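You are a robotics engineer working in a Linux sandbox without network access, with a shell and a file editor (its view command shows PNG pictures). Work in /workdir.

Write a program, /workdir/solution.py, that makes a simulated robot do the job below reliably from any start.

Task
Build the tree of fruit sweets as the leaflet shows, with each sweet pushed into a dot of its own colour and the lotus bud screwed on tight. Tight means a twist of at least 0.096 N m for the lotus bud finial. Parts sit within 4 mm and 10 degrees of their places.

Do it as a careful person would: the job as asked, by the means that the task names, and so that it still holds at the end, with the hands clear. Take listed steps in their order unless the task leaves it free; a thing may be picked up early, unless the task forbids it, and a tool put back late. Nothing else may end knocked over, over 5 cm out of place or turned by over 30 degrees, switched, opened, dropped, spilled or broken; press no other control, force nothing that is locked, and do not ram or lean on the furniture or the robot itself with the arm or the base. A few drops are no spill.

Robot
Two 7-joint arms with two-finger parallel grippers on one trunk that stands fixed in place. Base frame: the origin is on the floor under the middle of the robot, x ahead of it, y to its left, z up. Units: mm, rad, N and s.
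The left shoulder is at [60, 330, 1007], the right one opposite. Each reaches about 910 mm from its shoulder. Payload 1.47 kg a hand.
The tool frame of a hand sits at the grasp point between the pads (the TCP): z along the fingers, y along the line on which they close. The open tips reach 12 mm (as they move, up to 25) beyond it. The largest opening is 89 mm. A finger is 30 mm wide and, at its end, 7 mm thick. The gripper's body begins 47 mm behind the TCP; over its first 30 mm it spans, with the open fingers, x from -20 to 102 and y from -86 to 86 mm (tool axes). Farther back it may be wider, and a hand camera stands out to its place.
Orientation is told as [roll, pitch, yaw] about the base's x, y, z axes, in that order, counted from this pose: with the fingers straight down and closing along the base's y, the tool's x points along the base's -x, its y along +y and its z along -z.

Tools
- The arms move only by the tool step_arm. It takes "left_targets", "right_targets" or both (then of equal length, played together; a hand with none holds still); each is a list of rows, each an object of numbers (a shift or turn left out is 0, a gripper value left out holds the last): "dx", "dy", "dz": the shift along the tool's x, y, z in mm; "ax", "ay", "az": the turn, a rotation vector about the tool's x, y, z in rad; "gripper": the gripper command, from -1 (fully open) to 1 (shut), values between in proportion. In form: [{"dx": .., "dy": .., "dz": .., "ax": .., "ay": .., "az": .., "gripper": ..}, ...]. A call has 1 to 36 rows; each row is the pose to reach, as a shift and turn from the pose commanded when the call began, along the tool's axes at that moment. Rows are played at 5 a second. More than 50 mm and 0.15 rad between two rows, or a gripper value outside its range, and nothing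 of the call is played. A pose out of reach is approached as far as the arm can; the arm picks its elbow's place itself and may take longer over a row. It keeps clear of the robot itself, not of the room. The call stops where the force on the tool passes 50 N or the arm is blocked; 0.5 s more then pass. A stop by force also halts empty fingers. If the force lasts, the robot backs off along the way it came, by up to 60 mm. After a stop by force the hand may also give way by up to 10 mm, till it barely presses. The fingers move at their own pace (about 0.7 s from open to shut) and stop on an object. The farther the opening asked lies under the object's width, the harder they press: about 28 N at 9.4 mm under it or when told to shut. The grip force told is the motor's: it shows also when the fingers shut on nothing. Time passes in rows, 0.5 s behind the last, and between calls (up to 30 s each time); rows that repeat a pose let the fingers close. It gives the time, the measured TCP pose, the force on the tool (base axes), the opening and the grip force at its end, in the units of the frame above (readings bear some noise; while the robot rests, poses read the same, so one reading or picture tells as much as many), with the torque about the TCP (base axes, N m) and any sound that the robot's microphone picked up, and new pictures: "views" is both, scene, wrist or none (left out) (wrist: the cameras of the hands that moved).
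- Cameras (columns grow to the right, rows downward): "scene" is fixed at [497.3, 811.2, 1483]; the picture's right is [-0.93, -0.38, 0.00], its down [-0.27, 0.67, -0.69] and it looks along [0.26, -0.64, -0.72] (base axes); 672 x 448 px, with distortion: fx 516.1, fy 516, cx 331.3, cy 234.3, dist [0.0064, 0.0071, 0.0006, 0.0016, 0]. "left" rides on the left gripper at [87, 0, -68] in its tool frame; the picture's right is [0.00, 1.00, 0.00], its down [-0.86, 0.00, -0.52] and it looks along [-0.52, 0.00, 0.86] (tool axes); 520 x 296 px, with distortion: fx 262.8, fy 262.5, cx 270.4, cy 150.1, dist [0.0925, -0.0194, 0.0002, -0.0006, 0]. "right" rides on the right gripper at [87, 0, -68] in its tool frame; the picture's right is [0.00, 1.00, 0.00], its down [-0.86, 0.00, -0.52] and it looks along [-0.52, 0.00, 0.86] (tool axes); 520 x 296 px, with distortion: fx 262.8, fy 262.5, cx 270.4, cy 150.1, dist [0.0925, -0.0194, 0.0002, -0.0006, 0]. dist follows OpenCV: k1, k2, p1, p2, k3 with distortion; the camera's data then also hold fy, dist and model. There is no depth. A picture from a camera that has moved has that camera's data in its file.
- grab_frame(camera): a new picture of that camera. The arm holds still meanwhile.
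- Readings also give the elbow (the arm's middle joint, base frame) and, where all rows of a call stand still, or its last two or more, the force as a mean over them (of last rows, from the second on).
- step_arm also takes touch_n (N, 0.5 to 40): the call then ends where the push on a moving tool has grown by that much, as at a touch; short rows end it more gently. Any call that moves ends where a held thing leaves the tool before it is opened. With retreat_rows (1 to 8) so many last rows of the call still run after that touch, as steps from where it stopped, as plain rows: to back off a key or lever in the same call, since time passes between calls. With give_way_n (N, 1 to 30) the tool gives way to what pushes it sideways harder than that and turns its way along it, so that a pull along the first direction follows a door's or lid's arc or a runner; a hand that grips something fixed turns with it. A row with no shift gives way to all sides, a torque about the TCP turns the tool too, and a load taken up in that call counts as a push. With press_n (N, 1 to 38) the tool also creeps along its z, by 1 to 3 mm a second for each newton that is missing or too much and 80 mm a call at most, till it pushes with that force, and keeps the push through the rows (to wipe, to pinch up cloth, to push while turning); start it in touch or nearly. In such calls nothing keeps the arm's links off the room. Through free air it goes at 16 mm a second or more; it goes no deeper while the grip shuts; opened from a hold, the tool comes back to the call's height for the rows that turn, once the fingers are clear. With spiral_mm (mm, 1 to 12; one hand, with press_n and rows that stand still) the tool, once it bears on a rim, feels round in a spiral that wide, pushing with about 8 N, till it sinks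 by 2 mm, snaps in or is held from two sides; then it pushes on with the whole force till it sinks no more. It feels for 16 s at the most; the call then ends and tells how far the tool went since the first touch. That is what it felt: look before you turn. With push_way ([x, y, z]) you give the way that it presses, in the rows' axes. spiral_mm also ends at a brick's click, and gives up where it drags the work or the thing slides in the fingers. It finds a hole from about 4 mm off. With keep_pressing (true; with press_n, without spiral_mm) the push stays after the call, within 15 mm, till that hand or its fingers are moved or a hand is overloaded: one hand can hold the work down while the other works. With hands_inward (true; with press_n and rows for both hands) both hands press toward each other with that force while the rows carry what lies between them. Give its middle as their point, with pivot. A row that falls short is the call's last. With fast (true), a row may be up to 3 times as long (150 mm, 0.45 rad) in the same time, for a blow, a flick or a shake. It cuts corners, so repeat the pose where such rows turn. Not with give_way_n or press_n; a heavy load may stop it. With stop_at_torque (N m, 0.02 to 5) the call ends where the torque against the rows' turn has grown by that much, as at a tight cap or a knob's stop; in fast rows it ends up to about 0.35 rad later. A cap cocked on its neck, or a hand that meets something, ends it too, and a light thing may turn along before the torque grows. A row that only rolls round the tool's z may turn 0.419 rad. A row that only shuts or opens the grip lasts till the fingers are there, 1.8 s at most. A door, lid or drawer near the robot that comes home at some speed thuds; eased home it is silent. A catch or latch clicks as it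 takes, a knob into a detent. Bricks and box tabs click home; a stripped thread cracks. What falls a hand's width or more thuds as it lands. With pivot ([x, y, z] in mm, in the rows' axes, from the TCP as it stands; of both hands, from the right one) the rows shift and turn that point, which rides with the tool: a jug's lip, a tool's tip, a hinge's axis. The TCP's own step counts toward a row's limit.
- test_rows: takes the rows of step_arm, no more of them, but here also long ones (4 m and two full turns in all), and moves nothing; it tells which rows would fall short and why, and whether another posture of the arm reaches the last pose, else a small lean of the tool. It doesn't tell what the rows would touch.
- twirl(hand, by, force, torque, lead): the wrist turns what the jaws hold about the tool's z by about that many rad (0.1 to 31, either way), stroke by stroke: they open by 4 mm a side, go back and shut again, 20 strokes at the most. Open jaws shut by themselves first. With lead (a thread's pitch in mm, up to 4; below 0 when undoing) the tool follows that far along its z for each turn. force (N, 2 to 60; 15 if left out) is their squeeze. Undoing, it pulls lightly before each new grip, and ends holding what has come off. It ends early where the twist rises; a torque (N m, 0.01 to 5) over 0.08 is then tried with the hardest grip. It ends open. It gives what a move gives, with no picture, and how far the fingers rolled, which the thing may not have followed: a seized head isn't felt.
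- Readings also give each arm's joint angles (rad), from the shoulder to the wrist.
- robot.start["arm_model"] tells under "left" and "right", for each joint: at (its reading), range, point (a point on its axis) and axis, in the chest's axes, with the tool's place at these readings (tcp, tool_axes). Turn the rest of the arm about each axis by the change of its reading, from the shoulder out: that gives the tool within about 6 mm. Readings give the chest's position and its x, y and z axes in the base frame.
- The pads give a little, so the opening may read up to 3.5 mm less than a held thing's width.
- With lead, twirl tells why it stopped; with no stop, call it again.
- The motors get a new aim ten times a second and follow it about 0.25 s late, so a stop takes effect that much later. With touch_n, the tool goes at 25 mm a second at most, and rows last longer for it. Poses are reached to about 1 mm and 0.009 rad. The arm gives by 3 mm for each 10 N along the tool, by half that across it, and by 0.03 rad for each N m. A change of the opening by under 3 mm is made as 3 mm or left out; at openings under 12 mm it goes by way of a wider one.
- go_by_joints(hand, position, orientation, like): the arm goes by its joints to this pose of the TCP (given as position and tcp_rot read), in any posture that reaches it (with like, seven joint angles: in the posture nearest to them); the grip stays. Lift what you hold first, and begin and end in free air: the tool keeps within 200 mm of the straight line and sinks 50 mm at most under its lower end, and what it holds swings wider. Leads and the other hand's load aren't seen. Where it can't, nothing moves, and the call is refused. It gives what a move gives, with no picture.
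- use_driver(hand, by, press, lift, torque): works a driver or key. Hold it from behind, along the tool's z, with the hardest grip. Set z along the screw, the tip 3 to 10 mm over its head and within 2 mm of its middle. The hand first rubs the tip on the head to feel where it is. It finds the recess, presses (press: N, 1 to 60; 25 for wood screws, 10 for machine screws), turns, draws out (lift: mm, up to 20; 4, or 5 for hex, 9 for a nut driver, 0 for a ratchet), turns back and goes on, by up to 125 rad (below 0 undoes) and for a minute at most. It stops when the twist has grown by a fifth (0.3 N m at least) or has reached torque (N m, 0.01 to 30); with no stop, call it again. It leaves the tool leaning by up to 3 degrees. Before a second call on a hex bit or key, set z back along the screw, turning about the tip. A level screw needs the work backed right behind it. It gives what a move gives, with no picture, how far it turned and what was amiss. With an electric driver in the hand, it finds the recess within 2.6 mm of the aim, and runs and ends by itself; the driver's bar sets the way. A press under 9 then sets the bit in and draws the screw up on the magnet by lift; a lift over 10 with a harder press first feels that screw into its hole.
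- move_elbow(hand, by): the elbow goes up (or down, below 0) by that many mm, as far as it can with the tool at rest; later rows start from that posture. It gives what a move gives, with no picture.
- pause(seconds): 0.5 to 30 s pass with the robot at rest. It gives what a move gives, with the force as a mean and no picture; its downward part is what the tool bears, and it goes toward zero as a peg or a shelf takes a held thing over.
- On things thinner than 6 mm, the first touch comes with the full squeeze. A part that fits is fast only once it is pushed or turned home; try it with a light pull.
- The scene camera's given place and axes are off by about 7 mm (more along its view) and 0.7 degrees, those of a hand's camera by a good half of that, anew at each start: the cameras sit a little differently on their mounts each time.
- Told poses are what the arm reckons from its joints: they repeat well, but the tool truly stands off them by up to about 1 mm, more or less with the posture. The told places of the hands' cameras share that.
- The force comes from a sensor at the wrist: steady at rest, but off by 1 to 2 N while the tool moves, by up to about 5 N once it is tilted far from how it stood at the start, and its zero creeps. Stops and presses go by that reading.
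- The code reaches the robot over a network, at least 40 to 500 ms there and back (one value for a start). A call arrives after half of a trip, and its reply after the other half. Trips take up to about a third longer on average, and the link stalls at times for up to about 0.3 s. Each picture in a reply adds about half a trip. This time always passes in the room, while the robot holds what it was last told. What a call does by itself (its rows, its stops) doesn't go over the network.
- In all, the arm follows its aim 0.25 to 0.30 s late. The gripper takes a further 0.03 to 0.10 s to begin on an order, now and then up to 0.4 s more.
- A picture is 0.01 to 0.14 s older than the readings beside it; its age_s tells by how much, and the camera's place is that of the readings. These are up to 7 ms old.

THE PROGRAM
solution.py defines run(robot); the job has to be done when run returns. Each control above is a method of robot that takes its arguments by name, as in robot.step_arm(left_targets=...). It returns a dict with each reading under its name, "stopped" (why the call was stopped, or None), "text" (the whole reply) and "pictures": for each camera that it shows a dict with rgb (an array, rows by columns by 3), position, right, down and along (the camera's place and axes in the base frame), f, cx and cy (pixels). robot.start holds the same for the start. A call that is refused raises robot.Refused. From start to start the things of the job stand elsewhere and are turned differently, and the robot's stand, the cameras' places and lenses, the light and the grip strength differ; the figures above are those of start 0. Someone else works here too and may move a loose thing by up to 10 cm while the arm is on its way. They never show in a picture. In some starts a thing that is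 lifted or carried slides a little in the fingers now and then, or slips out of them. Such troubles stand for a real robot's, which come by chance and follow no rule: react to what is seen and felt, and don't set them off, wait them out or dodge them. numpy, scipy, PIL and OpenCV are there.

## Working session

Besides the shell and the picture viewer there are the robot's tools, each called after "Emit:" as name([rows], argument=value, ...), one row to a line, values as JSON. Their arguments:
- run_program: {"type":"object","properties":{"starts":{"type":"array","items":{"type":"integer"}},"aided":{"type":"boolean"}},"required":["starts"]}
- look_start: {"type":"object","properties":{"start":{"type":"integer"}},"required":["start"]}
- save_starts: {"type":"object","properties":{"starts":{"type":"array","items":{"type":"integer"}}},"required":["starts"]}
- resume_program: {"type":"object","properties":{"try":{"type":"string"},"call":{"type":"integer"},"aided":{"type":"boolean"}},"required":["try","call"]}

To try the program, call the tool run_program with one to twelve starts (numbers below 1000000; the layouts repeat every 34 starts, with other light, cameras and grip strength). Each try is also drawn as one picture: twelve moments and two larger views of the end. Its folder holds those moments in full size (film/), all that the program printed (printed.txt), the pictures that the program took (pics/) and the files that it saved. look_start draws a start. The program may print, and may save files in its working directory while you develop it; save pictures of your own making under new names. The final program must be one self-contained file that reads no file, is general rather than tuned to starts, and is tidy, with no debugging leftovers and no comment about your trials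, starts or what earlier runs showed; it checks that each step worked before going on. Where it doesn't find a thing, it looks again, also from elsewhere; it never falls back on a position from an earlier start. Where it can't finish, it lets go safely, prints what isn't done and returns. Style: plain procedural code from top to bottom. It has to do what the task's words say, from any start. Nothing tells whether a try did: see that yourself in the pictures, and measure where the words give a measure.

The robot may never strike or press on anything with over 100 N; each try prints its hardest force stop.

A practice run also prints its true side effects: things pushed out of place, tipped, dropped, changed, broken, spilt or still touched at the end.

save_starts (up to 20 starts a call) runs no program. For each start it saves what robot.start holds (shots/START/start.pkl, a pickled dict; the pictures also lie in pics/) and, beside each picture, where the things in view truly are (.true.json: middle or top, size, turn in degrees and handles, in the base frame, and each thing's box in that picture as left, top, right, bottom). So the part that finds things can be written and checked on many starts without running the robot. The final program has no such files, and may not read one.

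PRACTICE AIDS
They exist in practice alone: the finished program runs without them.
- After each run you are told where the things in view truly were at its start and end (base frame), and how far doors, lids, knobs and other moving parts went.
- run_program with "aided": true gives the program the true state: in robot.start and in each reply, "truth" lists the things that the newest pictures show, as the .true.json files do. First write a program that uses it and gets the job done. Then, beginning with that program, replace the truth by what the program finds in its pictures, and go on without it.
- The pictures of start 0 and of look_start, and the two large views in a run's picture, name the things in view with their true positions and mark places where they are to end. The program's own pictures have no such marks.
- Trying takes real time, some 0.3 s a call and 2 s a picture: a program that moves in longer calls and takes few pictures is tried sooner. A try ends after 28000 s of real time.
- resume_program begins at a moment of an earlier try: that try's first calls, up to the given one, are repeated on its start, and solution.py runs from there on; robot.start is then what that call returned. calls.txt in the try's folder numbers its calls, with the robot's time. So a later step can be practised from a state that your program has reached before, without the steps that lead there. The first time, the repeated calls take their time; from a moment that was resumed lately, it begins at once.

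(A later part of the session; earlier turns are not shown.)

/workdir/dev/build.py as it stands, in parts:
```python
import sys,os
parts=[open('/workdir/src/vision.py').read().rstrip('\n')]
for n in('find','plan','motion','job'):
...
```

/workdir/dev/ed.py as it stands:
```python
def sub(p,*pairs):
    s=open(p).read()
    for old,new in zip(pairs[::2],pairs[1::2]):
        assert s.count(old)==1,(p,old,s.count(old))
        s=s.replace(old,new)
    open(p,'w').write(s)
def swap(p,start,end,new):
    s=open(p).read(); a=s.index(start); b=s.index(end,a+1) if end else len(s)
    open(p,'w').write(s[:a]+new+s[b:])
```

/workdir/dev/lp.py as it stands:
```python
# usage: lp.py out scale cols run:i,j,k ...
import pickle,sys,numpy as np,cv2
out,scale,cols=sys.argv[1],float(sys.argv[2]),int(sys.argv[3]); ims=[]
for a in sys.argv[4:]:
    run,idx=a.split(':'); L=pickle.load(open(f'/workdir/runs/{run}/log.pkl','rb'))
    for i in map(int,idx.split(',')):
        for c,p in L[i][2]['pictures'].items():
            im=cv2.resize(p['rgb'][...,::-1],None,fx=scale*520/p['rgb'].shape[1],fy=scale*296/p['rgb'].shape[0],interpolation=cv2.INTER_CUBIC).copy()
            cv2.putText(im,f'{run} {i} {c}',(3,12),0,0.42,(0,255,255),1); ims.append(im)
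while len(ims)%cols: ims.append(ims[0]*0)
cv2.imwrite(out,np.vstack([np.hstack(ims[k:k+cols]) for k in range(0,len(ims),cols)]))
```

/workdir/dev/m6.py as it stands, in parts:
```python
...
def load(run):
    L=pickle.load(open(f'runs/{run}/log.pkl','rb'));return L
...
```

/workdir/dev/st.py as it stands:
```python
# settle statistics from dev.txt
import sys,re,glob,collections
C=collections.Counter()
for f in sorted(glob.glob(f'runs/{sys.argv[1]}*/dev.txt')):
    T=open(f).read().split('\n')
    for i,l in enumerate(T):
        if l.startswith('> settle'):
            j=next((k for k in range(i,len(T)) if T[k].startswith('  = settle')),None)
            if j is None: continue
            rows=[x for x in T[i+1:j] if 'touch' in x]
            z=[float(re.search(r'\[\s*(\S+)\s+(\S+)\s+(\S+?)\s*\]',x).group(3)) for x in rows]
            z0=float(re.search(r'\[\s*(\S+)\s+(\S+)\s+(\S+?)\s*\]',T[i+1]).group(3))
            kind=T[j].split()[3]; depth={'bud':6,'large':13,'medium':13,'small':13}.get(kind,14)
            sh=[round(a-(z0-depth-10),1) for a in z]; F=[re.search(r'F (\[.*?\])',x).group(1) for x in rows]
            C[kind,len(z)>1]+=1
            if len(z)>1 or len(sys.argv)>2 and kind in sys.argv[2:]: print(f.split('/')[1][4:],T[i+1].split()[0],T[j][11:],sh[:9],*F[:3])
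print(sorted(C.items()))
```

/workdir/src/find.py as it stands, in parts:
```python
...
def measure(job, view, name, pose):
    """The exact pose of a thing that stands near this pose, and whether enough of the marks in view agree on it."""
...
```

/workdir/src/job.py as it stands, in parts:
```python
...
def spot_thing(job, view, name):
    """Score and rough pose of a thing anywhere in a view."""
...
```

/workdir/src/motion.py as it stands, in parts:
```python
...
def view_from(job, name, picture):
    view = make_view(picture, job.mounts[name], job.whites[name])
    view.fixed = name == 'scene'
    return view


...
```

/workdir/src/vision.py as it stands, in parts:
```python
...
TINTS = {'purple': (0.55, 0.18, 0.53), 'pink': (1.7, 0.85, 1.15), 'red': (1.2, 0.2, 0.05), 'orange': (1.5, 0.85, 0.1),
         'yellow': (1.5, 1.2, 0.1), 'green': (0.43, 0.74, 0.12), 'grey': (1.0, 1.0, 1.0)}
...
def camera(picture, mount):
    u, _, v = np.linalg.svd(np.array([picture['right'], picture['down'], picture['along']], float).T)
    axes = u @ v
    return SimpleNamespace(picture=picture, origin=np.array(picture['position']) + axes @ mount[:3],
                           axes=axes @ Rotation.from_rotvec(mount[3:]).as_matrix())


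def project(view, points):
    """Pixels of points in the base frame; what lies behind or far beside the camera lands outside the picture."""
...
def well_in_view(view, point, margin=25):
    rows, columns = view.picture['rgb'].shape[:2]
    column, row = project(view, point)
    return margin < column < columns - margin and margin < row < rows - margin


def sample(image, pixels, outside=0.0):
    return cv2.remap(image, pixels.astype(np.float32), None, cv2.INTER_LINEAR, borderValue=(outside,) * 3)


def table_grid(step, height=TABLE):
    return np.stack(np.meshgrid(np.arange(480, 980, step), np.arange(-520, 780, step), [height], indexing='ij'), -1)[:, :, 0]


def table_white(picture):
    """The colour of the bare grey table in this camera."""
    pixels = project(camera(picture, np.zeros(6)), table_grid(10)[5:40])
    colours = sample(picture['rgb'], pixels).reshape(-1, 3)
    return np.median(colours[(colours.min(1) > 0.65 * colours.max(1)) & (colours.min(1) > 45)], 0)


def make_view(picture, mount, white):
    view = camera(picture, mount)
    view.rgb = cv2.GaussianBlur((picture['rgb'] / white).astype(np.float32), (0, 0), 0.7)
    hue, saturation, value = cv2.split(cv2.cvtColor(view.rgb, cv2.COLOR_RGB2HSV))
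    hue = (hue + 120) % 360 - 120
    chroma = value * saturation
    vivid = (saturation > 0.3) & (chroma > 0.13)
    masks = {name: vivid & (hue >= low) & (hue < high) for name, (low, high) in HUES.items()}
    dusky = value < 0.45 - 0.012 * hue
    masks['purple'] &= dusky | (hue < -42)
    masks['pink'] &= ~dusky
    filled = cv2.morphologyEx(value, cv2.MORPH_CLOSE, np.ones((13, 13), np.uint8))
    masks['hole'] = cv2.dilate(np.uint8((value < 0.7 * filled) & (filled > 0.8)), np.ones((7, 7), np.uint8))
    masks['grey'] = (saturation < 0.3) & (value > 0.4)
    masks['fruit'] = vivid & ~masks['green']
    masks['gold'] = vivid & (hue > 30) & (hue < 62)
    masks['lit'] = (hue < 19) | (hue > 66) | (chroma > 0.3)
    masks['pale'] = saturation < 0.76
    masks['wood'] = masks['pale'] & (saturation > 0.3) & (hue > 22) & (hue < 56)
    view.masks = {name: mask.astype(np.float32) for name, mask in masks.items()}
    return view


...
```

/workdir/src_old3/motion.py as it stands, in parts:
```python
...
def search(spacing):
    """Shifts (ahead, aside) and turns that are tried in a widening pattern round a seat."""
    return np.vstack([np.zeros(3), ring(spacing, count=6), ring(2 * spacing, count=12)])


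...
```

Emit:
save_starts(starts=[339,340,341,342,343,344,345,346,347,348,349,350,351,352,353,354,355,356,357,358])

```text
shots/339: start.pkl, pics/000_scene.true.json, pics/000_right.true.json, pics/000_left.true.json
shots/340: start.pkl, pics/000_scene.true.json, pics/000_right.true.json, pics/000_left.true.json
shots/341: start.pkl, pics/000_scene.true.json, pics/000_right.true.json, pics/000_left.true.json
shots/342: start.pkl, pics/000_scene.true.json, pics/000_right.true.json, pics/000_left.true.json
shots/343: start.pkl, pics/000_scene.true.json, pics/000_right.true.json, pics/000_left.true.json
shots/344: start.pkl, pics/000_scene.true.json, pics/000_right.true.json, pics/000_left.true.json
shots/345: start.pkl, pics/000_scene.true.json, pics/000_right.true.json, pics/000_left.true.json
shots/346: start.pkl, pics/000_scene.true.json, pics/000_right.true.json, pics/000_left.true.json
shots/347: start.pkl, pics/000_scene.true.json, pics/000_right.true.json, pics/000_left.true.json
shots/348: start.pkl, pics/000_scene.true.json, pics/000_right.true.json, pics/000_left.true.json
shots/349: start.pkl, pics/000_scene.true.json, pics/000_right.true.json, pics/000_left.true.json
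shots/350: start.pkl, pics/000_scene.true.json, pics/000_right.true.json, pics/000_left.true.json
shots/351: start.pkl, pics/000_scene.true.json, pics/000_right.true.json, pics/000_left.true.json
shots/352: start.pkl, pics/000_scene.true.json, pics/000_right.true.json, pics/000_left.true.json
shots/353: start.pkl, pics/000_scene.true.json, pics/000_right.true.json, pics/000_left.true.json
shots/354: start.pkl, pics/000_scene.true.json, pics/000_right.true.json, pics/000_left.true.json
shots/355: start.pkl, pics/000_scene.true.json, pics/000_right.true.json, pics/000_left.true.json
shots/356: start.pkl, pics/000_scene.true.json, pics/000_right.true.json, pics/000_left.true.json
shots/357: start.pkl, pics/000_scene.true.json, pics/000_right.true.json, pics/000_left.true.json
shots/358: start.pkl, pics/000_scene.true.json, pics/000_right.true.json, pics/000_left.true.json
```

Emit:
save_starts(starts=[359,360,361,362,363,364,365,366,367,368,369,370,371,372,373,374,375,376,377,378])

```text
shots/359: start.pkl, pics/000_scene.true.json, pics/000_right.true.json, pics/000_left.true.json
shots/360: start.pkl, pics/000_scene.true.json, pics/000_right.true.json, pics/000_left.true.json
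shots/361: start.pkl, pics/000_scene.true.json, pics/000_right.true.json, pics/000_left.true.json
shots/362: start.pkl, pics/000_scene.true.json, pics/000_right.true.json, pics/000_left.true.json
shots/363: start.pkl, pics/000_scene.true.json, pics/000_right.true.json, pics/000_left.true.json
shots/364: start.pkl, pics/000_scene.true.json, pics/000_right.true.json, pics/000_left.true.json
shots/365: start.pkl, pics/000_scene.true.json, pics/000_right.true.json, pics/000_left.true.json
shots/366: start.pkl, pics/000_scene.true.json, pics/000_right.true.json, pics/000_left.true.json
shots/367: start.pkl, pics/000_scene.true.json, pics/000_right.true.json, pics/000_left.true.json
shots/368: start.pkl, pics/000_scene.true.json, pics/000_right.true.json, pics/000_left.true.json
shots/369: start.pkl, pics/000_scene.true.json, pics/000_right.true.json, pics/000_left.true.json
shots/370: start.pkl, pics/000_scene.true.json, pics/000_right.true.json, pics/000_left.true.json
shots/371: start.pkl, pics/000_scene.true.json, pics/000_right.true.json, pics/000_left.true.json
shots/372: start.pkl, pics/000_scene.true.json, pics/000_right.true.json, pics/000_left.true.json
shots/373: start.pkl, pics/000_scene.true.json, pics/000_right.true.json, pics/000_left.true.json
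shots/374: start.pkl, pics/000_scene.true.json, pics/000_right.true.json, pics/000_left.true.json
shots/375: start.pkl, pics/000_scene.true.json, pics/000_right.true.json, pics/000_left.true.json
shots/376: start.pkl, pics/000_scene.true.json, pics/000_right.true.json, pics/000_left.true.json
shots/377: start.pkl, pics/000_scene.true.json, pics/000_right.true.json, pics/000_left.true.json
shots/378: start.pkl, pics/000_scene.true.json, pics/000_right.true.json, pics/000_left.true.json
```

Emit:
save_starts(starts=[379,380,381,382,383,384,385,386,387,388,389,390,391,392,393,394,395,396,397,398])

```text
shots/379: start.pkl, pics/000_scene.true.json, pics/000_right.true.json, pics/000_left.true.json
shots/380: start.pkl, pics/000_scene.true.json, pics/000_right.true.json, pics/000_left.true.json
shots/381: start.pkl, pics/000_scene.true.json, pics/000_right.true.json, pics/000_left.true.json
shots/382: start.pkl, pics/000_scene.true.json, pics/000_right.true.json, pics/000_left.true.json
shots/383: start.pkl, pics/000_scene.true.json, pics/000_right.true.json, pics/000_left.true.json
shots/384: start.pkl, pics/000_scene.true.json, pics/000_right.true.json, pics/000_left.true.json
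shots/385: start.pkl, pics/000_scene.true.json, pics/000_right.true.json, pics/000_left.true.json
shots/386: start.pkl, pics/000_scene.true.json, pics/000_right.true.json, pics/000_left.true.json
shots/387: start.pkl, pics/000_scene.true.json, pics/000_right.true.json, pics/000_left.true.json
shots/388: start.pkl, pics/000_scene.true.json, pics/000_right.true.json, pics/000_left.true.json
shots/389: start.pkl, pics/000_scene.true.json, pics/000_right.true.json, pics/000_left.true.json
shots/390: start.pkl, pics/000_scene.true.json, pics/000_right.true.json, pics/000_left.true.json
shots/391: start.pkl, pics/000_scene.true.json, pics/000_right.true.json, pics/000_left.true.json
shots/392: start.pkl, pics/000_scene.true.json, pics/000_right.true.json, pics/000_left.true.json
shots/393: start.pkl, pics/000_scene.true.json, pics/000_right.true.json, pics/000_left.true.json
shots/394: start.pkl, pics/000_scene.true.json, pics/000_right.true.json, pics/000_left.true.json
shots/395: start.pkl, pics/000_scene.true.json, pics/000_right.true.json, pics/000_left.true.json
shots/396: start.pkl, pics/000_scene.true.json, pics/000_right.true.json, pics/000_left.true.json
shots/397: start.pkl, pics/000_scene.true.json, pics/000_right.true.json, pics/000_left.true.json
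shots/398: start.pkl, pics/000_scene.true.json, pics/000_right.true.json, pics/000_left.true.json
```

```bash
cd /workdir && cat > dev/camstat.py <<'EOF'
import pickle,sys,glob; sys.path[:0]=['src']
from job import *
np.set_printoptions(suppress=True,precision=1,linewidth=200)
R=[]
for f in sorted(glob.glob('shots/*/start.pkl')):
    s=pickle.load(open(f,'rb'))
    for n,p in s['pictures'].items():
        c=sample(p['rgb'],project(camera(p,np.zeros(6)),table_grid(10)[5:40])).reshape(-1,3).astype(float); c=c[c.max(1)>0]
        g=p['rgb'].mean(2).astype(np.float32); m=np.percentile(c.mean(1),65)
        w=np.median(c[abs(c.mean(1)-m)<0.2*m],0)
        noise=np.median(abs(g-cv2.medianBlur(g,3)))/m; gr=np.hypot(cv2.Sobel(g,-1,1,0),cv2.Sobel(g,-1,0,1)); gb=cv2.GaussianBlur(g,(0,0),2); gr2=np.hypot(cv2.Sobel(gb,-1,1,0),cv2.Sobel(gb,-1,0,1))
        R.append((f.split('/')[1],n,m,w[2]/w[0],w[1]/w[0],noise,np.percentile(gr,99.5)/np.percentile(gr2,99.5),np.percentile(p['rgb'].max(2),99.9),(p['rgb'].max(2)>250).mean()))
print(len(R))
for k,name in list(enumerate('x x bright b/r g/r noise sharp top clipped'.split()))[2:]:
    S=sorted(R,key=lambda r:r[k]); f=lambda r:f'{r[0]}{r[1][0]}:{r[k]:.3g}'
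    print(name,*map(f,S[:9]),'.. med',f'{S[len(S)//2][k]:.3g} ..',*map(f,S[-6:]))
EOF
python dev/camstat.py
```

```text
402
bright 115l:12.3 329s:45.3 17s:70 356l:77 302s:77.3 33s:77.7 362s:80 319l:80.3 334s:81 .. med 107 .. 375r:135 396r:136 332r:136 308r:138 31r:148 343l:176
b/r 115l:0.6 359r:0.681 7l:0.681 346l:0.694 378s:0.695 339l:0.698 29l:0.703 21s:0.708 4l:0.711 .. med 0.857 .. 377r:1.03 383r:1.04 300r:1.06 386l:1.06 377l:1.13 315r:1.23
g/r 312l:0.861 115l:0.867 359r:0.875 7l:0.876 384l:0.877 339l:0.881 394r:0.884 21s:0.885 305l:0.887 .. med 0.973 .. 383r:1.07 338r:1.09 386l:1.09 318s:1.1 377l:1.14 315r:1.21
noise 16r:0 31l:0 314l:0 343l:0.00189 332r:0.00245 360r:0.00248 14r:0.00253 385s:0.00255 332l:0.00256 .. med 0.00554 .. 32s:0.0119 8s:0.0121 374s:0.0125 356l:0.013 329s:0.0147 115l:0.027
sharp 16r:1.64 384l:1.64 361l:1.66 393r:1.67 31l:1.67 321l:1.67 0l:1.69 388l:1.69 9r:1.72 .. med 2.19 .. 315s:3.1 10s:3.12 24s:3.15 342s:3.17 390s:3.21 27s:3.21
top 115l:38 304r:165 1r:169 356l:169 329s:172 0r:173 318r:176 319l:176 319r:177 .. med 232 .. 392s:255 395s:255 396l:255 397s:255 397r:255 5r:255
clipped 0r:0 0l:0 1r:0 10r:0 115l:0 12r:0 13s:0 13r:0 13l:0 .. med 3.25e-05 .. 309s:0.0685 314s:0.0796 343l:0.0955 21s:0.0967 340s:0.119 369s:0.123
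```

```bash
cd /workdir && cat > /tmp/e.py <<'EOF'
import sys; sys.path.insert(0,'dev')
from ed import *
swap('src/vision.py','def table_white(picture):','def make_view','''def table_white(picture):
    """The colour of the bare grey table in this camera, however dark or bright its pictures are."""
    colours = sample(picture['rgb'], project(camera(picture, np.zeros(6)), table_grid(10)[5:40])).reshape(-1, 3)
    dullest = colours.min(1)
    return np.median(colours[(dullest > 0.65 * colours.max(1)) & (dullest > 0.45 * np.percentile(dullest[dullest > 0], 70))], 0)


''')
EOF
python /tmp/e.py; python - <<'EOF'
import pickle,sys,glob; sys.path[:0]=['src']
from job import *
np.set_printoptions(suppress=True,precision=1,linewidth=200)
L=pickle.load(open('runs/017_start115/log.pkl','rb'))
st=L[4][3]; job=SimpleNamespace(**st); job.whites={n:table_white(p) for n,p in L[0][2]['pictures'].items()}; print(job.whites)
T={t['name']:t for i in range(len(L)) for t in L[i][2].get('truth') or []}
key={'large tier':'large leaf tier','medium tier':'medium leaf tier','small tier':'small leaf tier','pedestal':'gold pedestal','bud':'lotus bud finial'}
ims=[]
for i in (4,6,8,10,12,14,16,21,23,25):
    v=view_from(job,'left',L[i][2]['pictures']['left']); out=[]
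    for name in job.things:
        if well_in_view(v,job.things[name][:3],30):
            s,p=spot_thing(job,v,name); q,ok=measure(job,v,name,p if s>0.6 else job.things[name])
            out.append(f"{name} {s:.2f} {ok} {q[:2]-T[key[name]]['centre'][:2] if name in key else q}")
    print(i,*out,sep=' | ')
    if i in (8,12,25):
        m=np.zeros((296,520,3),np.uint8)
        for c,t in TINTS.items(): m[v.masks[c]>0]=np.clip(np.array(t)*150,0,255)
        ims.append(m)
cv2.imwrite('/tmp/a.png',np.hstack(ims)[...,::-1])
EOF
```

```text
{'scene': array([141., 128., 107.]), 'right': array([112., 109.,  91.]), 'left': array([16., 15., 12.])}Traceback (most recent call last):
  File "<stdin>", line 14, in <module>
KeyError: 'lotus bud finial'
```

View /tmp/a.png

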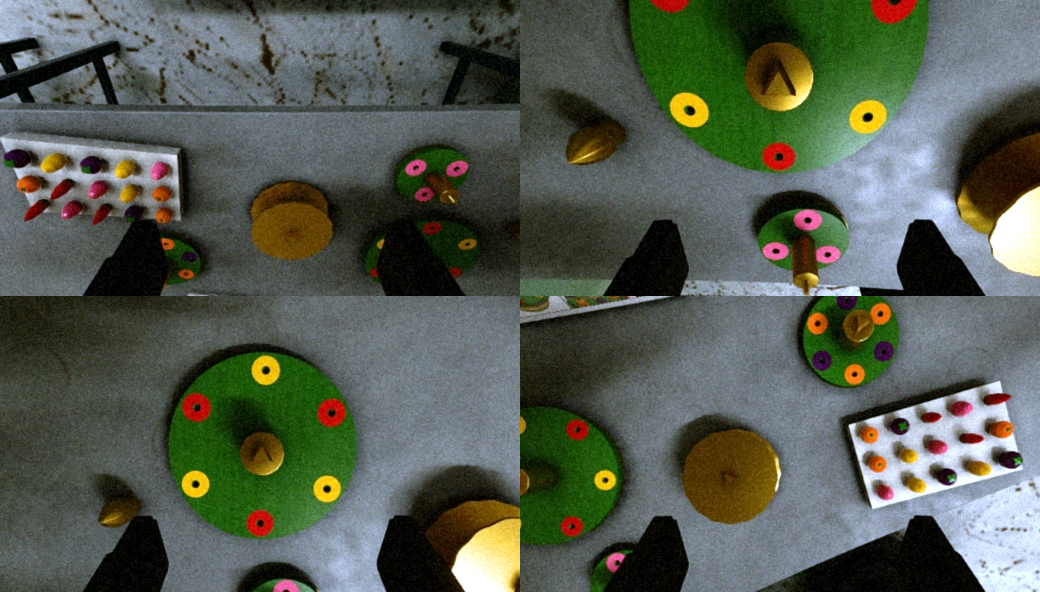

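```bash
cd /workdir && cat > /tmp/dk.py <<'EOF'
import pickle,sys,glob; sys.path[:0]=['src']
from job import *
np.set_printoptions(suppress=True,precision=1,linewidth=200)
L=pickle.load(open('runs/017_start115/log.pkl','rb'))
st=L[4][3]; job=SimpleNamespace(**st); job.whites={n:table_white(p) for n,p in L[0][2]['pictures'].items()}; print(job.whites)
T={t['name']:t for i in range(len(L)) for t in L[i][2].get('truth') or []}
key={'large tier':'large leaf tier','medium tier':'medium leaf tier','small tier':'small leaf tier','pedestal':'gold pedestal'}
ims=[]
for i in (4,6,8,10,12,14,16,21,23,25):
    v=view_from(job,'left',L[i][2]['pictures']['left']); out=[]
    for name in job.things:
        if well_in_view(v,job.things[name][:3],30):
            s,p=spot_thing(job,v,name); q,ok=measure(job,v,name,p if s>0.6 else job.things[name])
            out.append(f"{name} {s:.2f} {ok} {q[:2]-T[key[name]]['centre'][:2] if name in key else q}")
    print(i,*out,sep=' | ')
    if i in (8,12,25):
        m=np.zeros((296,520,3),np.uint8)
        for c,t in TINTS.items(): m[v.masks[c]>0]=np.clip(np.array(t)*150,0,255)
        ims.append(m)
cv2.imwrite('/tmp/a.png',np.hstack(ims)[...,::-1])
EOF
python /tmp/dk.py
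```

```text
{'scene': array([141., 128., 107.]), 'right': array([112., 109.,  91.]), 'left': array([16., 15., 12.])}
4 | large tier 0.94 True [4.5 3. ] | bud 0.91 False [729. 533. 720.   0.]
6 | large tier 0.78 True [-0.7  4.2] | small tier 0.81 False [-4.4 -3.2] | bud 0.92 True [725.4 545.8 720.    0. ]
8 | large tier 0.56 False [-4.7  0.3] | small tier 0.81 True [-8. -0.] | bud 0.91 False [726. 536. 720.   0.]
10 | large tier 0.71 True [ 0.2 -4.3] | small tier 0.44 True [-7.2 -4. ]
12 | pedestal 0.38 False [ 4. 10.] | large tier 0.96 True [-3.7  1.2] | bud 0.88 True [722.3 539.4 720.    0. ]
14 | large tier 0.95 True [-0.  -3.7] | small tier 0.40 True [-4.8 -4.6]
16 | large tier 0.94 True [0.6 4.8] | small tier 0.90 True [-3.7  4.3] | bud 0.90 False [732. 539. 720.   0.]
21 | large tier 0.97 True [-2.5 -0.2] | small tier 0.47 True [-3.8  0.1] | bud 0.96 True [724.1 536.9 720.    0. ]
23 | pedestal 0.91 True [-3.2  0.2] | large tier 0.96 True [-1.5  3.7] | small tier 0.97 True [-4.   2.9] | bud 0.98 False [724.4 540.2 720.    0. ]
25 | pedestal 0.90 True [-2.4  3.4] | large tier 0.58 False [-3. -8.] | medium tier 0.91 True [-1.5  1.6] | block 0.75 True [ 615.5 -143.1  720.     6.2]
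```

View /tmp/a.png

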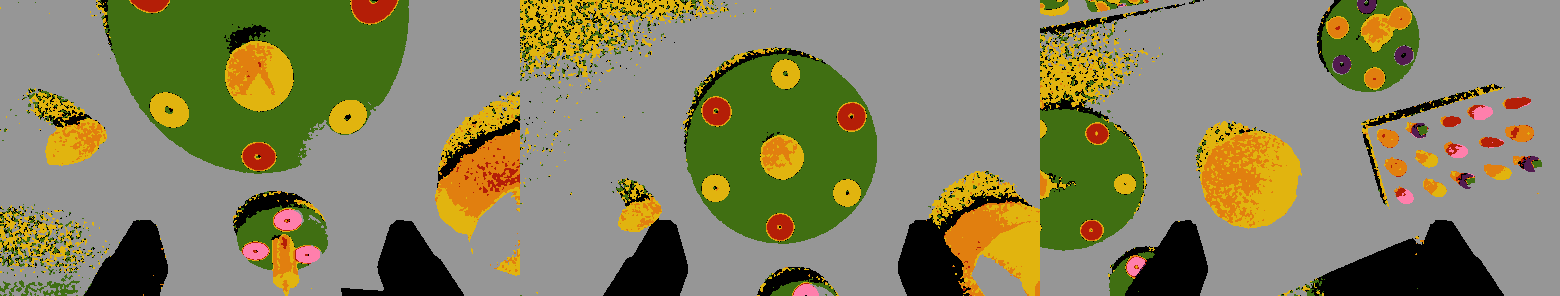

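```bash
cd /workdir && for s in 112 113 116 119 120 122 123; do echo "== $s"; grep -E "INJECT|SLIDE|= fit|= plan|settle False|planted False|recovered|^! |left the tool|out of reach" runs/017_start$s/dev.txt | grep -v "planted True" | cut -c1-150; done; python dev/st.py 017 | cut -c1-130
```

```text
== 112
SLIDE red 5.9
INJECT small tier 3 [590.4, 330.0, 824.9]
  = fit small tier 0.81 near [618. 338. 731.] foot [588.  346.  719.8] way -76 lean 1 cpu 0.5
  = recovered small tier
INJECT bud 22 [576.4, 263.6, 883.1]
  = fit bud 0.52 near [582. 260. 731.] foot [576.3 267.3 720. ] way 0 lean 0 cpu 1.4
  = recovered bud
== 113
SLIDE large tier 9.5
INJECT large tier 11 [731.9, 260.3, 849.8]
  = fit large tier 0.88 near [738. 272. 731.] foot [734.6 283.9 719. ] way -119 lean 0 cpu 0.6
  = recovered large tier
SLIDE bud 8.5
INJECT bud 3 [641.3, 464.9, 811.7]
  = fit bud 0.52 near [654. 488. 731.] foot [647.5 493.7 720. ] way 0 lean 0 cpu 1.6
  = recovered bud
== 116
SLIDE red 6.1
SLIDE bud 8.2
INJECT bud 14 [581.0, 331.5, 862.3]
  = fit bud 0.56 near [588. 332. 731.] foot [580.7 333.4 720. ] way 0 lean 0 cpu 1.5
  = recovered bud
== 119
SLIDE large tier 10.9
INJECT large tier 7 [763.9, 266.7, 849.4]
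  = fit large tier 0.89 near [774. 260. 731.] foot [760.9 262.4 719.7] way -13 lean 0 cpu 0.6
  = recovered large tier
SLIDE red 6.2
INJECT medium tier 8 [780.4, 38.8, 828.4]
  = fit medium tier 0.86 near [822.  26. 731.] foot [785.3   2.4 720.7] way 126 lean 1 cpu 0.7
  = recovered medium tier
  #201 362.0 l 23 [783.8  18.6 828.6] [  0.2  27.5 155.9] F [-0.7, 0.8, 0.1] T -0.01 w 0.0 22.6  stopped in row 6 (left hand): the held thing left the
  = fit medium tier 0.86 near [822.  26. 731.] foot [783.8   2.1 720.1] way 64 lean 1 cpu 0.6
  = recovered medium tier
INJECT small tier 16 [600.1, 218.6, 980.7]
== 120
INJECT medium tier 21 [712.4, 92.5, 923.9]
  = fit medium tier 0.48 near [672.  92. 798.] foot [692.8  98.4 776.7] way -30 lean 52 cpu 0.8
  = fit medium tier 0.45 near [654.  80. 798.] foot [692.8  99.4 776.3] way -31 lean 52 cpu 0.6
  = fit medium tier 0.47 near [726. 128. 731.] foot [690.5  99.2 772.8] way -33 lean 52 cpu 0.7
  = fit medium tier 0.39 near [612.  14. 731.] foot [670.5  80.  726. ] way 56 lean 42 cpu 0.7
  = fit medium tier 0.52 near [708.  56. 731.] foot [692.6 100.1 773.9] way -32 lean 52 cpu 0.7
  = fit medium tier 0.46 near [660. 116. 798.] foot [697.2  98.4 775.9] way -31 lean 52 cpu 0.7
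  = fit medium tier 0.51 near [660.  20. 731.] foot [694.4 102.  775.5] way -31 lean 52 cpu 0.8
  = fit medium tier 0.45 near [738. 152. 731.] foot [690.6 102.9 760.7] way -46 lean 52 cpu 0.8
  = fit medium tier 0.50 near [732. 194. 731.] foot [616.1  59.2 698.3] way 180 lean 24 cpu 0.7
== 122
SLIDE large tier 9.4
INJECT large tier 2 [767.8, 350.4, 825.6]
  = fit large tier 0.91 near [780. 362. 731.] foot [772.2 374.7 719.4] way 98 lean 0 cpu 0.6
  = recovered large tier
SLIDE large tier 12.0
INJECT medium tier 20 [732.3, 56.1, 907.5]
  = fit medium tier 0.86 near [780.  44. 731.] foot [733.1  31.  732.2] way 4 lean 10 cpu 0.8
  = plan cost 0.2 cpu 0.1 left pick 4 tilt 17 put 9 tilt 27 bite 21.1 hold [-8.   0.   2.8] open 62 to None [736. 432. 720.]
  = fit medium tier 0.85 near [780. 446. 731.] foot [737.1 432.6 720. ] way -107 lean 0 cpu 0.6
  = recovered medium tier
SLIDE small tier 8.3
INJECT small tier 7 [597.9, 325.7, 918.6]
  = fit small tier 0.82 near [618. 326. 731.] foot [593.  336.1 719.8] way 153 lean 1 cpu 0.4
  = recovered small tier
SLIDE bud 6.4
== 123
INJECT bud 14 [598.2, 269.1, 862.4]
  = fit bud 0.63 near [624. 266. 731.] foot [615.9 271.2 732.7] way 24 lean 86 cpu 1.5
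  = plan cost 0.2 cpu 0.8 left pick 24 tilt -17 put -5 tilt 69 bite 8.2 hold [ 0.   0.  16.5] open 45.6 to None [632. 280. 720.]
  = fit bud 0.60 near [642. 284. 731.] foot [632.3 280.  720. ] way 0 lean 0 cpu 1.5
  = recovered bud
SLIDE bud 8.9
start112 #80 True red right tilt 18 [-4.7, -4.6, -4.6, 10.2, -4.6] [0.2, -0.4, 0.8] [0.4, -0.4, 1.1] [0.3, -0.1, 0.9]
start113 #252 True purple right tilt 0 [-2.0, -9.0] [-1.6, -1.1, 1.2] [-0.1, -0.3, 0.9]
start114 #57 True large tier left tilt 9 [0.3, 0.4, 0.4, 13.4, 0.2] [-0.2, -0.2, -1.8] [1.3, 0.6, -1.9] [-0.6, -0.3, -1.7]
start114 #123 True red left tilt 18 [-7.6, -7.5, -7.5, 7.5, -7.6] [0.0, -0.4, 0.1] [0.1, -0.1, 0.2] [-0.1, -0.6, 0.1]
start114 #394 False pink right tilt 5 [-6.7, -6.4, -6.5, 0.5, 0.3, 0.4, -6.5, -6.4, -6.3] [0.5, -1.7, 1.5] [0.5, -1.3, 1.7] [0.8, 
start114 #749 True bud left tilt 0 [-4.9, -4.8] [-0.1, -0.1, 0.4] [0.1, 0.3, 0.2]
start116 #107 True red right tilt 5 [-4.9, -4.8, -4.7, 10.2, -4.9] [0.0, -0.7, 0.0] [-0.3, -0.6, 0.3] [0.0, -0.9, -0.1]
start116 #205 True orange left tilt 5 [2.1, -12.2] [0.7, -0.4, 0.0] [-1.1, 1.8, 2.5]
start117 #52 True large tier left tilt 5 [2.5, 15.5, 2.6] [0.2, 1.2, -1.8] [0.2, 0.2, -1.6] [0.8, 1.8, -1.7]
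start117 #116 True yellow left tilt 0 [-5.6, -5.4, -5.4, 9.4, -5.6] [-0.4, 0.2, 0.6] [-0.8, 0.2, 0.8] [-0.3, 0.2, 0.6]
start117 #208 True medium tier left tilt 18 [0.8, 0.8, 0.7, 13.6, 0.6] [-0.7, -0.1, 0.1] [-1.1, 0.2, 0.8] [1.3, -1.9, 0.0]
start118 #305 False pink left tilt 0 [-3.0, -3.1, -3.4, 4.2, -3.0, -3.0, -2.9, -3.3, -3.3] [0.5, -0.1, 0.2] [0.3, 0.0, 0.5] [0.3, 
start119 #84 True red left tilt 18 [-2.3, -2.4, -2.5, 12.6, -2.3] [0.0, 0.2, 0.4] [1.8, 2.7, 0.2] [0.7, 2.1, 0.1]
start121 #111 True yellow left tilt 0 [-5.0, -5.0, -5.2, 9.9, -5.4] [-0.6, -0.1, 0.5] [-0.7, 0.0, 0.3] [-0.3, 0.1, 0.3]
start121 #361 False pink left tilt 14 [-4.5, -4.4, -4.6, 2.7, 2.4, 3.1, -4.3, -4.3, -4.5] [-0.8, 0.2, 1.3] [-0.7, 0.2, 1.1] [-0.4,
start121 #743 True bud left tilt 0 [-4.0, -3.9] [0.0, 0.6, 1.4] [-0.7, 0.9, 1.5]
start122 #56 True large tier left tilt 5 [2.3, 15.4, 2.1] [-0.3, 0.2, -2.4] [-0.4, 0.2, -1.9] [0.0, 0.1, -2.3]
start122 #287 True orange left tilt 14 [1.9, -11.1] [-0.5, 1.7, 0.2] [0.1, 1.4, 1.4]
start122 #411 True bud left tilt 0 [-3.2, -3.0] [-0.1, 0.0, 1.2] [-0.1, -0.8, 0.9]
start123 #361 True bud left tilt 0 [-0.9, -0.8] [0.0, 1.4, 0.2] [0.2, 1.2, 0.2]
[(('bud', False), 5), (('bud', True), 4), (('large', False), 8), (('large', True), 3), (('medium', False), 9), (('medium', True), 
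```

```bash
cd /workdir && for s in 114 117 118 121; do echo "== $s"; grep -E "INJECT|SLIDE|= fit|= plan|settle False|planted False|recovered|^! |left the tool|out of reach|^> put_away" runs/017_start$s/dev.txt | grep -v "planted True" | cut -c1-150; done; grep -A22 -m1 "^  #305 " runs/017_start118/dev.txt | cut -c1-120
```

```text
== 114
INJECT small tier 8 [576.3, 296.2, 835.3]
SLIDE large tier 8.9
INJECT red 1 [606.9, -189.6, 846.3]
  = planted False red
  = fit red 0.34 near [ 606. -190.  753.] foot [ 604.8 -188.3  742. ] way 0 lean 0 cpu 1.5
  = recovered red
INJECT purple 15 [579.9, -12.1, 864.8]
  = planted False purple
!  the mangosteen has fallen out of sight
  = settle False pink right tilt 5
> put_away real 5423
  = planted False pink
  = fit pink 0.63 near [ 558. -322.  731.] foot [ 567.6 -327.4  733.1] way -178 lean 106 cpu 1.7
  = plan cost 6.6 cpu 0.7 right pick 2 tilt -0 put -134 tilt -0 bite 8.8 hold [ 0.   0.  16.2] open 33 to None [ 560.  -328.   722.8]
  = fit pink 0.62 near [ 570. -328.  731.] foot [ 554.  -333.7  733.1] way 48 lean 106 cpu 1.0
  = plan cost 2.1 cpu 0.5 right pick 48 tilt -17 put 41 tilt 89 bite 2.6 hold [-6.5  0.  22.4] open 32.6 to ('small tier', 2) [560.2  98.7 907. ]
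  = recovered pink
SLIDE bud 5.1
INJECT bud 5 [560.8, 338.3, 811.7]
  = fit bud 0.72 near [600. 626. 731.] foot [564.3 636.5 732.7] way -15 lean 86 cpu 1.6
  = plan cost 0.3 cpu 0.5 left pick -15 tilt -17 put 26 tilt 69 bite 8.2 hold [ 0.   0.  16.5] open 45.6 to None [584. 584. 720.]
  = fit bud 0.64 near [594. 584. 731.] foot [583.8 583.7 720. ] way 0 lean 0 cpu 1.7
  = recovered bud
SLIDE bud 6.3
== 117
SLIDE large tier 9.2
INJECT large tier 9 [752.4, 278.9, 849.7]
  = fit large tier 0.89 near [762. 290. 731.] foot [757.1 302.  720. ] way 149 lean 0 cpu 0.6
  = recovered large tier
SLIDE large tier 12.0
SLIDE yellow 4.2
SLIDE medium tier 11.6
INJECT medium tier 12 [749.7, 45.1, 866.3]
  = fit medium tier 0.84 near [798.  44. 731.] foot [754.6  29.2 720.2] way 69 lean 0 cpu 0.7
  = recovered medium tier
SLIDE medium tier 8.9
INJECT orange 6 [641.1, -6.9, 841.9]
  = planted False orange
!  the orange has fallen out of sight
INJECT pink 19 [596.3, 34.7, 901.1]
  = planted False pink
  = fit pink 0.08 near [510. -16. 731.] foot [493.2  15.  731.1] way 103 lean 93 cpu 1.7
!  the rose apple has fallen out of sight
== 118
SLIDE small tier 11.6
INJECT small tier 7 [600.0, 368.1, 824.3]
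SLIDE large tier 7.0
INJECT large tier 1 [801.8, 397.7, 827.0]
  = fit large tier 0.89 near [810. 398. 731.] foot [798.  397.8 719.6] way -102 lean 0 cpu 0.7
  = recovered large tier
SLIDE pink 6.3
  = settle False pink left tilt 0
> put_away real 5121
  = planted False pink
  = fit pink 0.73 near [714. 332. 731.] foot [712.1 322.1 733.1] way 122 lean 106 cpu 1.7
  = plan cost 2.5 cpu 0.7 left pick 122 tilt -17 put -13 tilt 89 bite 2.6 hold [-6.5  0.  22.4] open 32.6 to ('small tier', 1) [575.9 215.4 907. ]
  #555 1079.2 l 11 [ 553.9  219.9 1013.7] [ -3.1  88.3 164.5] F [1.1, 1.1, -3.0] T -0.19 w 22.8 27.6   left hand out of reach, approached as far as th
  #556 1081.8 l 11 [ 553.9  220.1 1014.6] [  8.   88.5 175.2] F [0.9, 1.2, -3.2] T -0.21 w 22.8 27.9   left hand out of reach, approached as far as th
> put_away real 5319
  = planted False pink
  = fit pink 0.62 near [606. 362. 731.] foot [585.9 357.  733.1] way 5 lean 106 cpu 1.4
  = plan cost 2.0 cpu 0.6 left pick 5 tilt -17 put -13 tilt 89 bite 2.6 hold [-6.5  0.  22.4] open 32.6 to ('small tier', 1) [576.1 215.6 907. ]
  = recovered pink
INJECT bud 14 [651.1, 345.6, 820.3]
  = fit bud 0.72 near [696. 500. 731.] foot [708.5 535.5 732.7] way -108 lean 86 cpu 1.5
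  = plan cost 0.6 cpu 0.6 left pick -108 tilt -17 put 15 tilt 69 bite 8.2 hold [ 0.   0.  16.5] open 45.6 to None [696. 504. 720.]
  = fit bud 0.62 near [702. 506. 731.] foot [695.5 503.5 720. ] way 0 lean 0 cpu 1.6
  = recovered bud
== 121
INJECT large tier 18 [688.6, 207.2, 863.0]
  = fit large tier 0.89 near [702. 212. 731.] foot [680.1 203.9 748.7] way 51 lean 17 cpu 0.8
  = plan cost 0.3 cpu 0.2 left pick 51 tilt -0 put -8 tilt 17 bite 20.7 hold [-7.5  0.   3.2] open 62 to None [736. 240. 720.]
  = fit large tier 0.86 near [750. 236. 731.] foot [736.9 240.1 719. ] way -170 lean 1 cpu 0.7
  = recovered large tier
SLIDE yellow 3.6
INJECT medium tier 10 [760.7, -5.5, 866.1]
  = fit medium tier 0.85 near [798.  -4. 731.] foot [759.2 -34.3 719.3] way 119 lean 0 cpu 0.7
  = recovered medium tier
SLIDE pink 4.8
  = settle False pink left tilt 14
> put_away real 5968
  = planted False pink
  = fit pink 0.65 near [558. 266. 731.] foot [564.8 273.2 733.1] way -166 lean 106 cpu 1.4
  = plan cost 6.7 cpu 0.6 left pick 14 tilt -0 put -141 tilt -0 bite 8.8 hold [ 0.   0.  16.2] open 34 to None [568.  272.  722.8]
  = fit pink 0.64 near [582. 278. 731.] foot [562.7 267.7 733.1] way 34 lean 106 cpu 1.9
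  = plan cost 2.1 cpu 0.6 left pick 34 tilt -17 put -22 tilt 89 bite 2.6 hold [-6.5  0.  22.4] open 32.6 to ('small tier', 1) [586.1 121.5 907. ]
  = recovered pink
INJECT bud 12 [589.8, 255.5, 811.6]
  = fit bud 0.46 near [624. 254. 731.] foot [612.  258.8 732.7] way -44 lean 86 cpu 1.5
  = plan cost 6.3 cpu 0.8 left pick -44 tilt 29 put -3 tilt 29 bite 10.2 hold [-8.   0.  14.6] open 41 to None [632.  296.  712.3]
  = fit bud 0.40 near [648. 296. 731.] foot [624.6 298.6 720. ] way 0 lean 0 cpu 1.8
  = fit bud 0.45 near [618. 296. 731.] foot [610.5 303.5 732.7] way -10 lean 86 cpu 1.5
  = plan cost 0.1 cpu 0.8 left pick -10 tilt -17 put -3 tilt 69 bite 8.2 hold [ 0.   0.  16.5] open 45.6 to None [632. 296. 720.]
  = fit bud 0.55 near [630. 296. 731.] foot [619.6 296.4 720. ] way 0 lean 0 cpu 1.6
  = recovered bud
SLIDE bud 6.3
  #305 635.0 l 3 [634.5 211.8 967.6] [   0.1    0.1 -165.8] F [0.3, 0.3, -0.6] T 0.0 w 22.0 28.1  
  #306 639.2 l 23 [634.5 211.6 940.6] [   0.1    0.1 -165.8] F [0.5, -0.1, 0.2] T -0.01 w 22.0 27.4 touch stopped in row
  #307 640.3 l 2 [634.1 211.4 943.6] [   0.1    0.1 -165.8] F [0.5, 0.1, -0.5] T 0.0 w 22.0 27.9  
  #308 641.5 l 2 [633.8 211.4 943.7] [   0.     0.2 -165.8] F [1.2, 0.6, -0.6] T 0.0 w 22.0 27.8  
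  #309 643.5 l 17 [634.5 211.  940.5] [  -0.2   -0.4 -165.8] F [0.3, 0.0, 0.5] T 0.0 w 22.0 28.2 touch stopped in row 7 
  #310 644.7 l 2 [633.9 211.  943.5] [  -0.2   -0.4 -165.8] F [1.1, 0.1, -0.5] T -0.01 w 22.0 28.4  
  #311 645.9 l 2 [634.  211.  943.6] [   0.2    0.2 -166.1] F [0.7, 0.2, -0.9] T -0.01 w 22.0 27.7  
  #312 648.1 l 17 [634.8 211.5 940.2] [   0.2    0.  -166. ] F [0.3, -0.2, 0.6] T -0.01 w 22.0 28.2 touch stopped in row
  #313 649.2 l 2 [634.4 211.4 942.7] [   0.2    0.  -166. ] F [0.7, 0.2, -0.6] T -0.01 w 22.0 28.4  
  #314 650.8 l 4 [634.  211.5 958.1] [  -0.3   -0.1 -166. ] F [0.4, 0.1, -0.8] T 0.0 w 22.0 28.2  
  #315 652.0 l 2 [640.4 215.1 958. ] [  -0.3   -0.1 -166. ] F [0.7, 0.0, -0.6] T 0.0 w 22.0 28.5  
  #316 655.3 l 23 [641.2 215.6 947.8] [   0.2    0.1 -166. ] F [1.7, 0.5, 0.7] T 0.0 w 22.0 28.3 touch stopped in row 13
  #317 656.4 l 2 [641.3 215.4 951.1] [  -0.2    0.  -166. ] F [1.1, 0.1, 0.1] T 0.0 w 22.0 28.1  
  #318 657.6 l 2 [641.  215.2 952.1] [  -0.2   -0.1 -166. ] F [0.4, 0.0, 0.1] T -0.01 w 22.0 27.8  
  #319 658.7 l 2 [634.1 211.5 951.5] [   0.3    0.1 -166. ] F [0.7, 0.3, -0.9] T 0.0 w 22.0 27.7  
  #320 662.4 l 23 [634.7 211.2 940.6] [  -0.2    0.  -166. ] F [0.1, -0.2, 0.3] T 0.0 w 22.0 28.0 touch stopped in row 1
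  #321 663.5 l 2 [633.9 211.5 943.5] [  -0.2    0.  -166. ] F [0.7, 0.1, -0.7] T 0.0 w 22.0 27.8  
  #322 664.6 l 2 [633.  211.2 943.6] [   0.3    0.2 -165.5] F [0.9, 0.3, -0.6] T -0.01 w 22.0 28.1  
  #323 666.9 l 17 [633.8 211.1 940.6] [   0.3    0.4 -165.4] F [0.5, 0.1, 1.1] T -0.01 w 22.0 27.8 touch stopped in row 
  #324 668.1 l 2 [633.6 211.4 942.7] [  -0.2    0.2 -165.9] F [0.7, 0.0, -0.7] T 0.0 w 22.0 27.5  
  #325 669.2 l 2 [633.  211.1 943.6] [   0.    -0.2 -165.9] F [1.2, 0.5, -0.8] T 0.0 w 22.0 27.6  
  #326 671.5 l 17 [633.7 211.2 940.7] [   0.1    0.  -165.9] F [0.4, 0.2, 0.6] T 0.0 w 22.0 28.3 touch stopped in row 8 
  #327 672.8 l 2 [632.9 210.9 942.5] [  -0.4   -0.1 -165.9] F [1.3, 0.1, -0.5] T 0.0 w 22.0 27.4  
```

```bash
cd /workdir && cat > dev/tries.py <<'EOF'
import sys,re,numpy as np
run,first=sys.argv[1].split(':'); T=open(f'runs/{run}/dev.txt').read().split('\n')
i=next(k for k,l in enumerate(T) if l.startswith(f'  #{first} ')); j=next(k for k in range(i,len(T)) if T[k].startswith('  = settle'))
P=lambda x:np.array(list(map(float,re.search(r'\[\s*(\S+)\s+(\S+)\s+(\S+?)\s*\]',x).groups())))
p0=P(T[i])-[0,0,float(sys.argv[2]) if len(sys.argv)>2 else 34]; print(run,p0,T[i][20:70]); out=[]
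for x in T[i:j]:
    if 'touch' in x:
        d=P(x)-p0; s=f'({d[0]:.0f},{d[1]:.0f}):{d[2]:.1f}'
        if not out or np.linalg.norm(d[:2]-last[:2])>1.5: out.append(s)
        last=d
print(*out)
EOF
python dev/tries.py 017_start118:305; python dev/tries.py 017_start114:394; python dev/tries.py 017_start121:361; python dev/tries.py 016_start105:291 24; grep -B12 "^  #305 " runs/017_start118/dev.txt | cut -c1-200;  grep -B8 "^  #394 " runs/017_start114/dev.txt | cut -c1-200; python dev/lp.py /tmp/a.png 1 3 017_start118:304 017_start114:393 017_start121:360
```

```text
017_start118 [634.5 211.8 933.6] 4.5 211.8 967.6] [   0.1    0.1 -165.8] F [0.3, 0.
(0,-0):7.0 (7,4):14.2 (0,-1):7.0 (2,1):6.7 (1,2):6.6 (-2,1):6.7 (-1,-3):7.0 (2,-2):7.0 (5,2):5.7 (4,4):5.9 (2,4):6.3 (-1,4):6.4 (-3,3):6.4 (-5,1):7.7 (1,-4):7.4 (3,-3):7.1 (5,-1):6.5
017_start114 [560.2  99.6 934.7] 0.2  99.6 968.7] [   0.2    4.5 -139.4] F [0.5, -1
(-0,1):3.3 (-0,-1):3.6 (-0,0):3.5 (-7,-5):10.5 (-0,-0):3.5 (1,1):4.1 (-0,2):3.5 (-2,1):3.8 (-2,-2):3.5 (2,-1):3.8 (0,0):3.7 (-0,0):3.4 (4,3):6.1 (2,4):5.5 (-1,4):4.7 (-5,1):3.3 (-5,-2):3.0 (-2,-5):3.0 (0,-4):3.4 (2,-3):4.0 (4,-1):5.4
017_start121 [585.9 124.1 936.2] 5.9 124.1 970.2] [  0.1  13.8 115.6] F [-0.7, 0.2,
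(0,0):5.5 (-3,8):12.7 (0,-0):5.7 (1,-2):5.5 (3,-0):5.5 (2,2):5.4 (-1,3):5.0 (-2,-0):5.3 (-2,-2):5.4 (2,-4):7.0 (5,-1):6.0 (4,2):5.6 (3,4):5.0 (0,6):4.7 (-2,5):4.5 (-3,4):4.8 (-4,1):5.1 (-4,-2):5.8 (-2,-3):5.6 (-1,-5):6.1
016_start105 [585.  114.8 936.1] 5.  114.8 960.1] [   0.1    9.  -122.4] F [0.2, 0.
(1,0):7.8 (2,3):8.4 (-1,3):8.3 (-3,1):7.9 (-2,-3):7.4 (2,-3):8.0 (5,-0):8.0 (5,6):10.5 (2,8):10.0 (0,9):10.7 (-3,6):9.1 (-6,5):8.6 (-8,0):7.7 (-7,-4):7.3
SLIDE pink 6.3
  #298 617.4 l 2 [573.7  15.  812.8] [ -0.1  -0.1 148.5] F [0.7, 0.5, -0.7] T -0.01 w 32.8 0.1  
  #299 620.0 l 9 [574.2  15.1 775.4] [ -0.1  -0.1 148.5] F [0.5, 0.0, -0.4] T 0.0 w 32.8 0.1 touch 
  #300 621.1 l 1 [574.3  15.1 775.6] [ -0.1  -0.1 148.5] F [0.7, 0.0, 0.0] T 0.0 w 22.0 27.5  
> plant ('small tier', 0) real 2053
  #301 622.6 l 4 [574.1  15.2 795.7] [ -0.1  -0.1 148.5] F [0.6, 0.4, -0.7] T 0.0 w 22.0 28.1  
  #302 628.2 l 23 [603.7 114.  962.5] [  0.1  -0.1 171.3] F [0.7, 0.3, -0.5] T 0.0 w 22.0 27.5  
  #303 633.2 l 21 [634.  211.7 994.4] [   0.1    0.1 -165.8] F [0.4, 0.0, -0.6] T 0.0 w 22.0 27.9  
  #304 look left
> measured_in small tier real 2100
  = True [603.8 196.2 892. ] 27.0 err [-0.2  0.2] 0.0 foot 892.0
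> settle real 2100
  #305 635.0 l 3 [634.5 211.8 967.6] [   0.1    0.1 -165.8] F [0.3, 0.3, -0.6] T 0.0 w 22.0 28.1  
> plant ('small tier', 2) real 2529
  #390 769.2 r 4 [ 649.8 -184.   790.3] [   0.     4.6 -166.4] F [0.4, -1.4, 0.6] T 0.01 w 22.3 27.6  
  #391 774.5 r 23 [589.8   4.5 914.3] [  -0.1    4.6 -148.5] F [0.3, -1.6, 0.5] T 0.01 w 21.6 28.2  
  #392 779.4 r 21 [560.2  98.3 995.1] [   0.2    4.6 -139.4] F [0.7, -1.5, 0.2] T 0.02 w 21.6 27.5  
  #393 look right [rose apple sweet [561.0, 99.0, 971.0] yaw -63.0 tilt 1 foot 950.0]
> measured_in small tier real 2578
  = True [587.2 119.2 892. ] -24.0 err [0.2 0.2] -0.0 foot 892.0
> settle real 2578
  #394 780.9 r 3 [560.2  99.6 968.7] [   0.2    4.5 -139.4] F [0.5, -1.3, 0.6] T 0.01 w 21.6 27.8  
```

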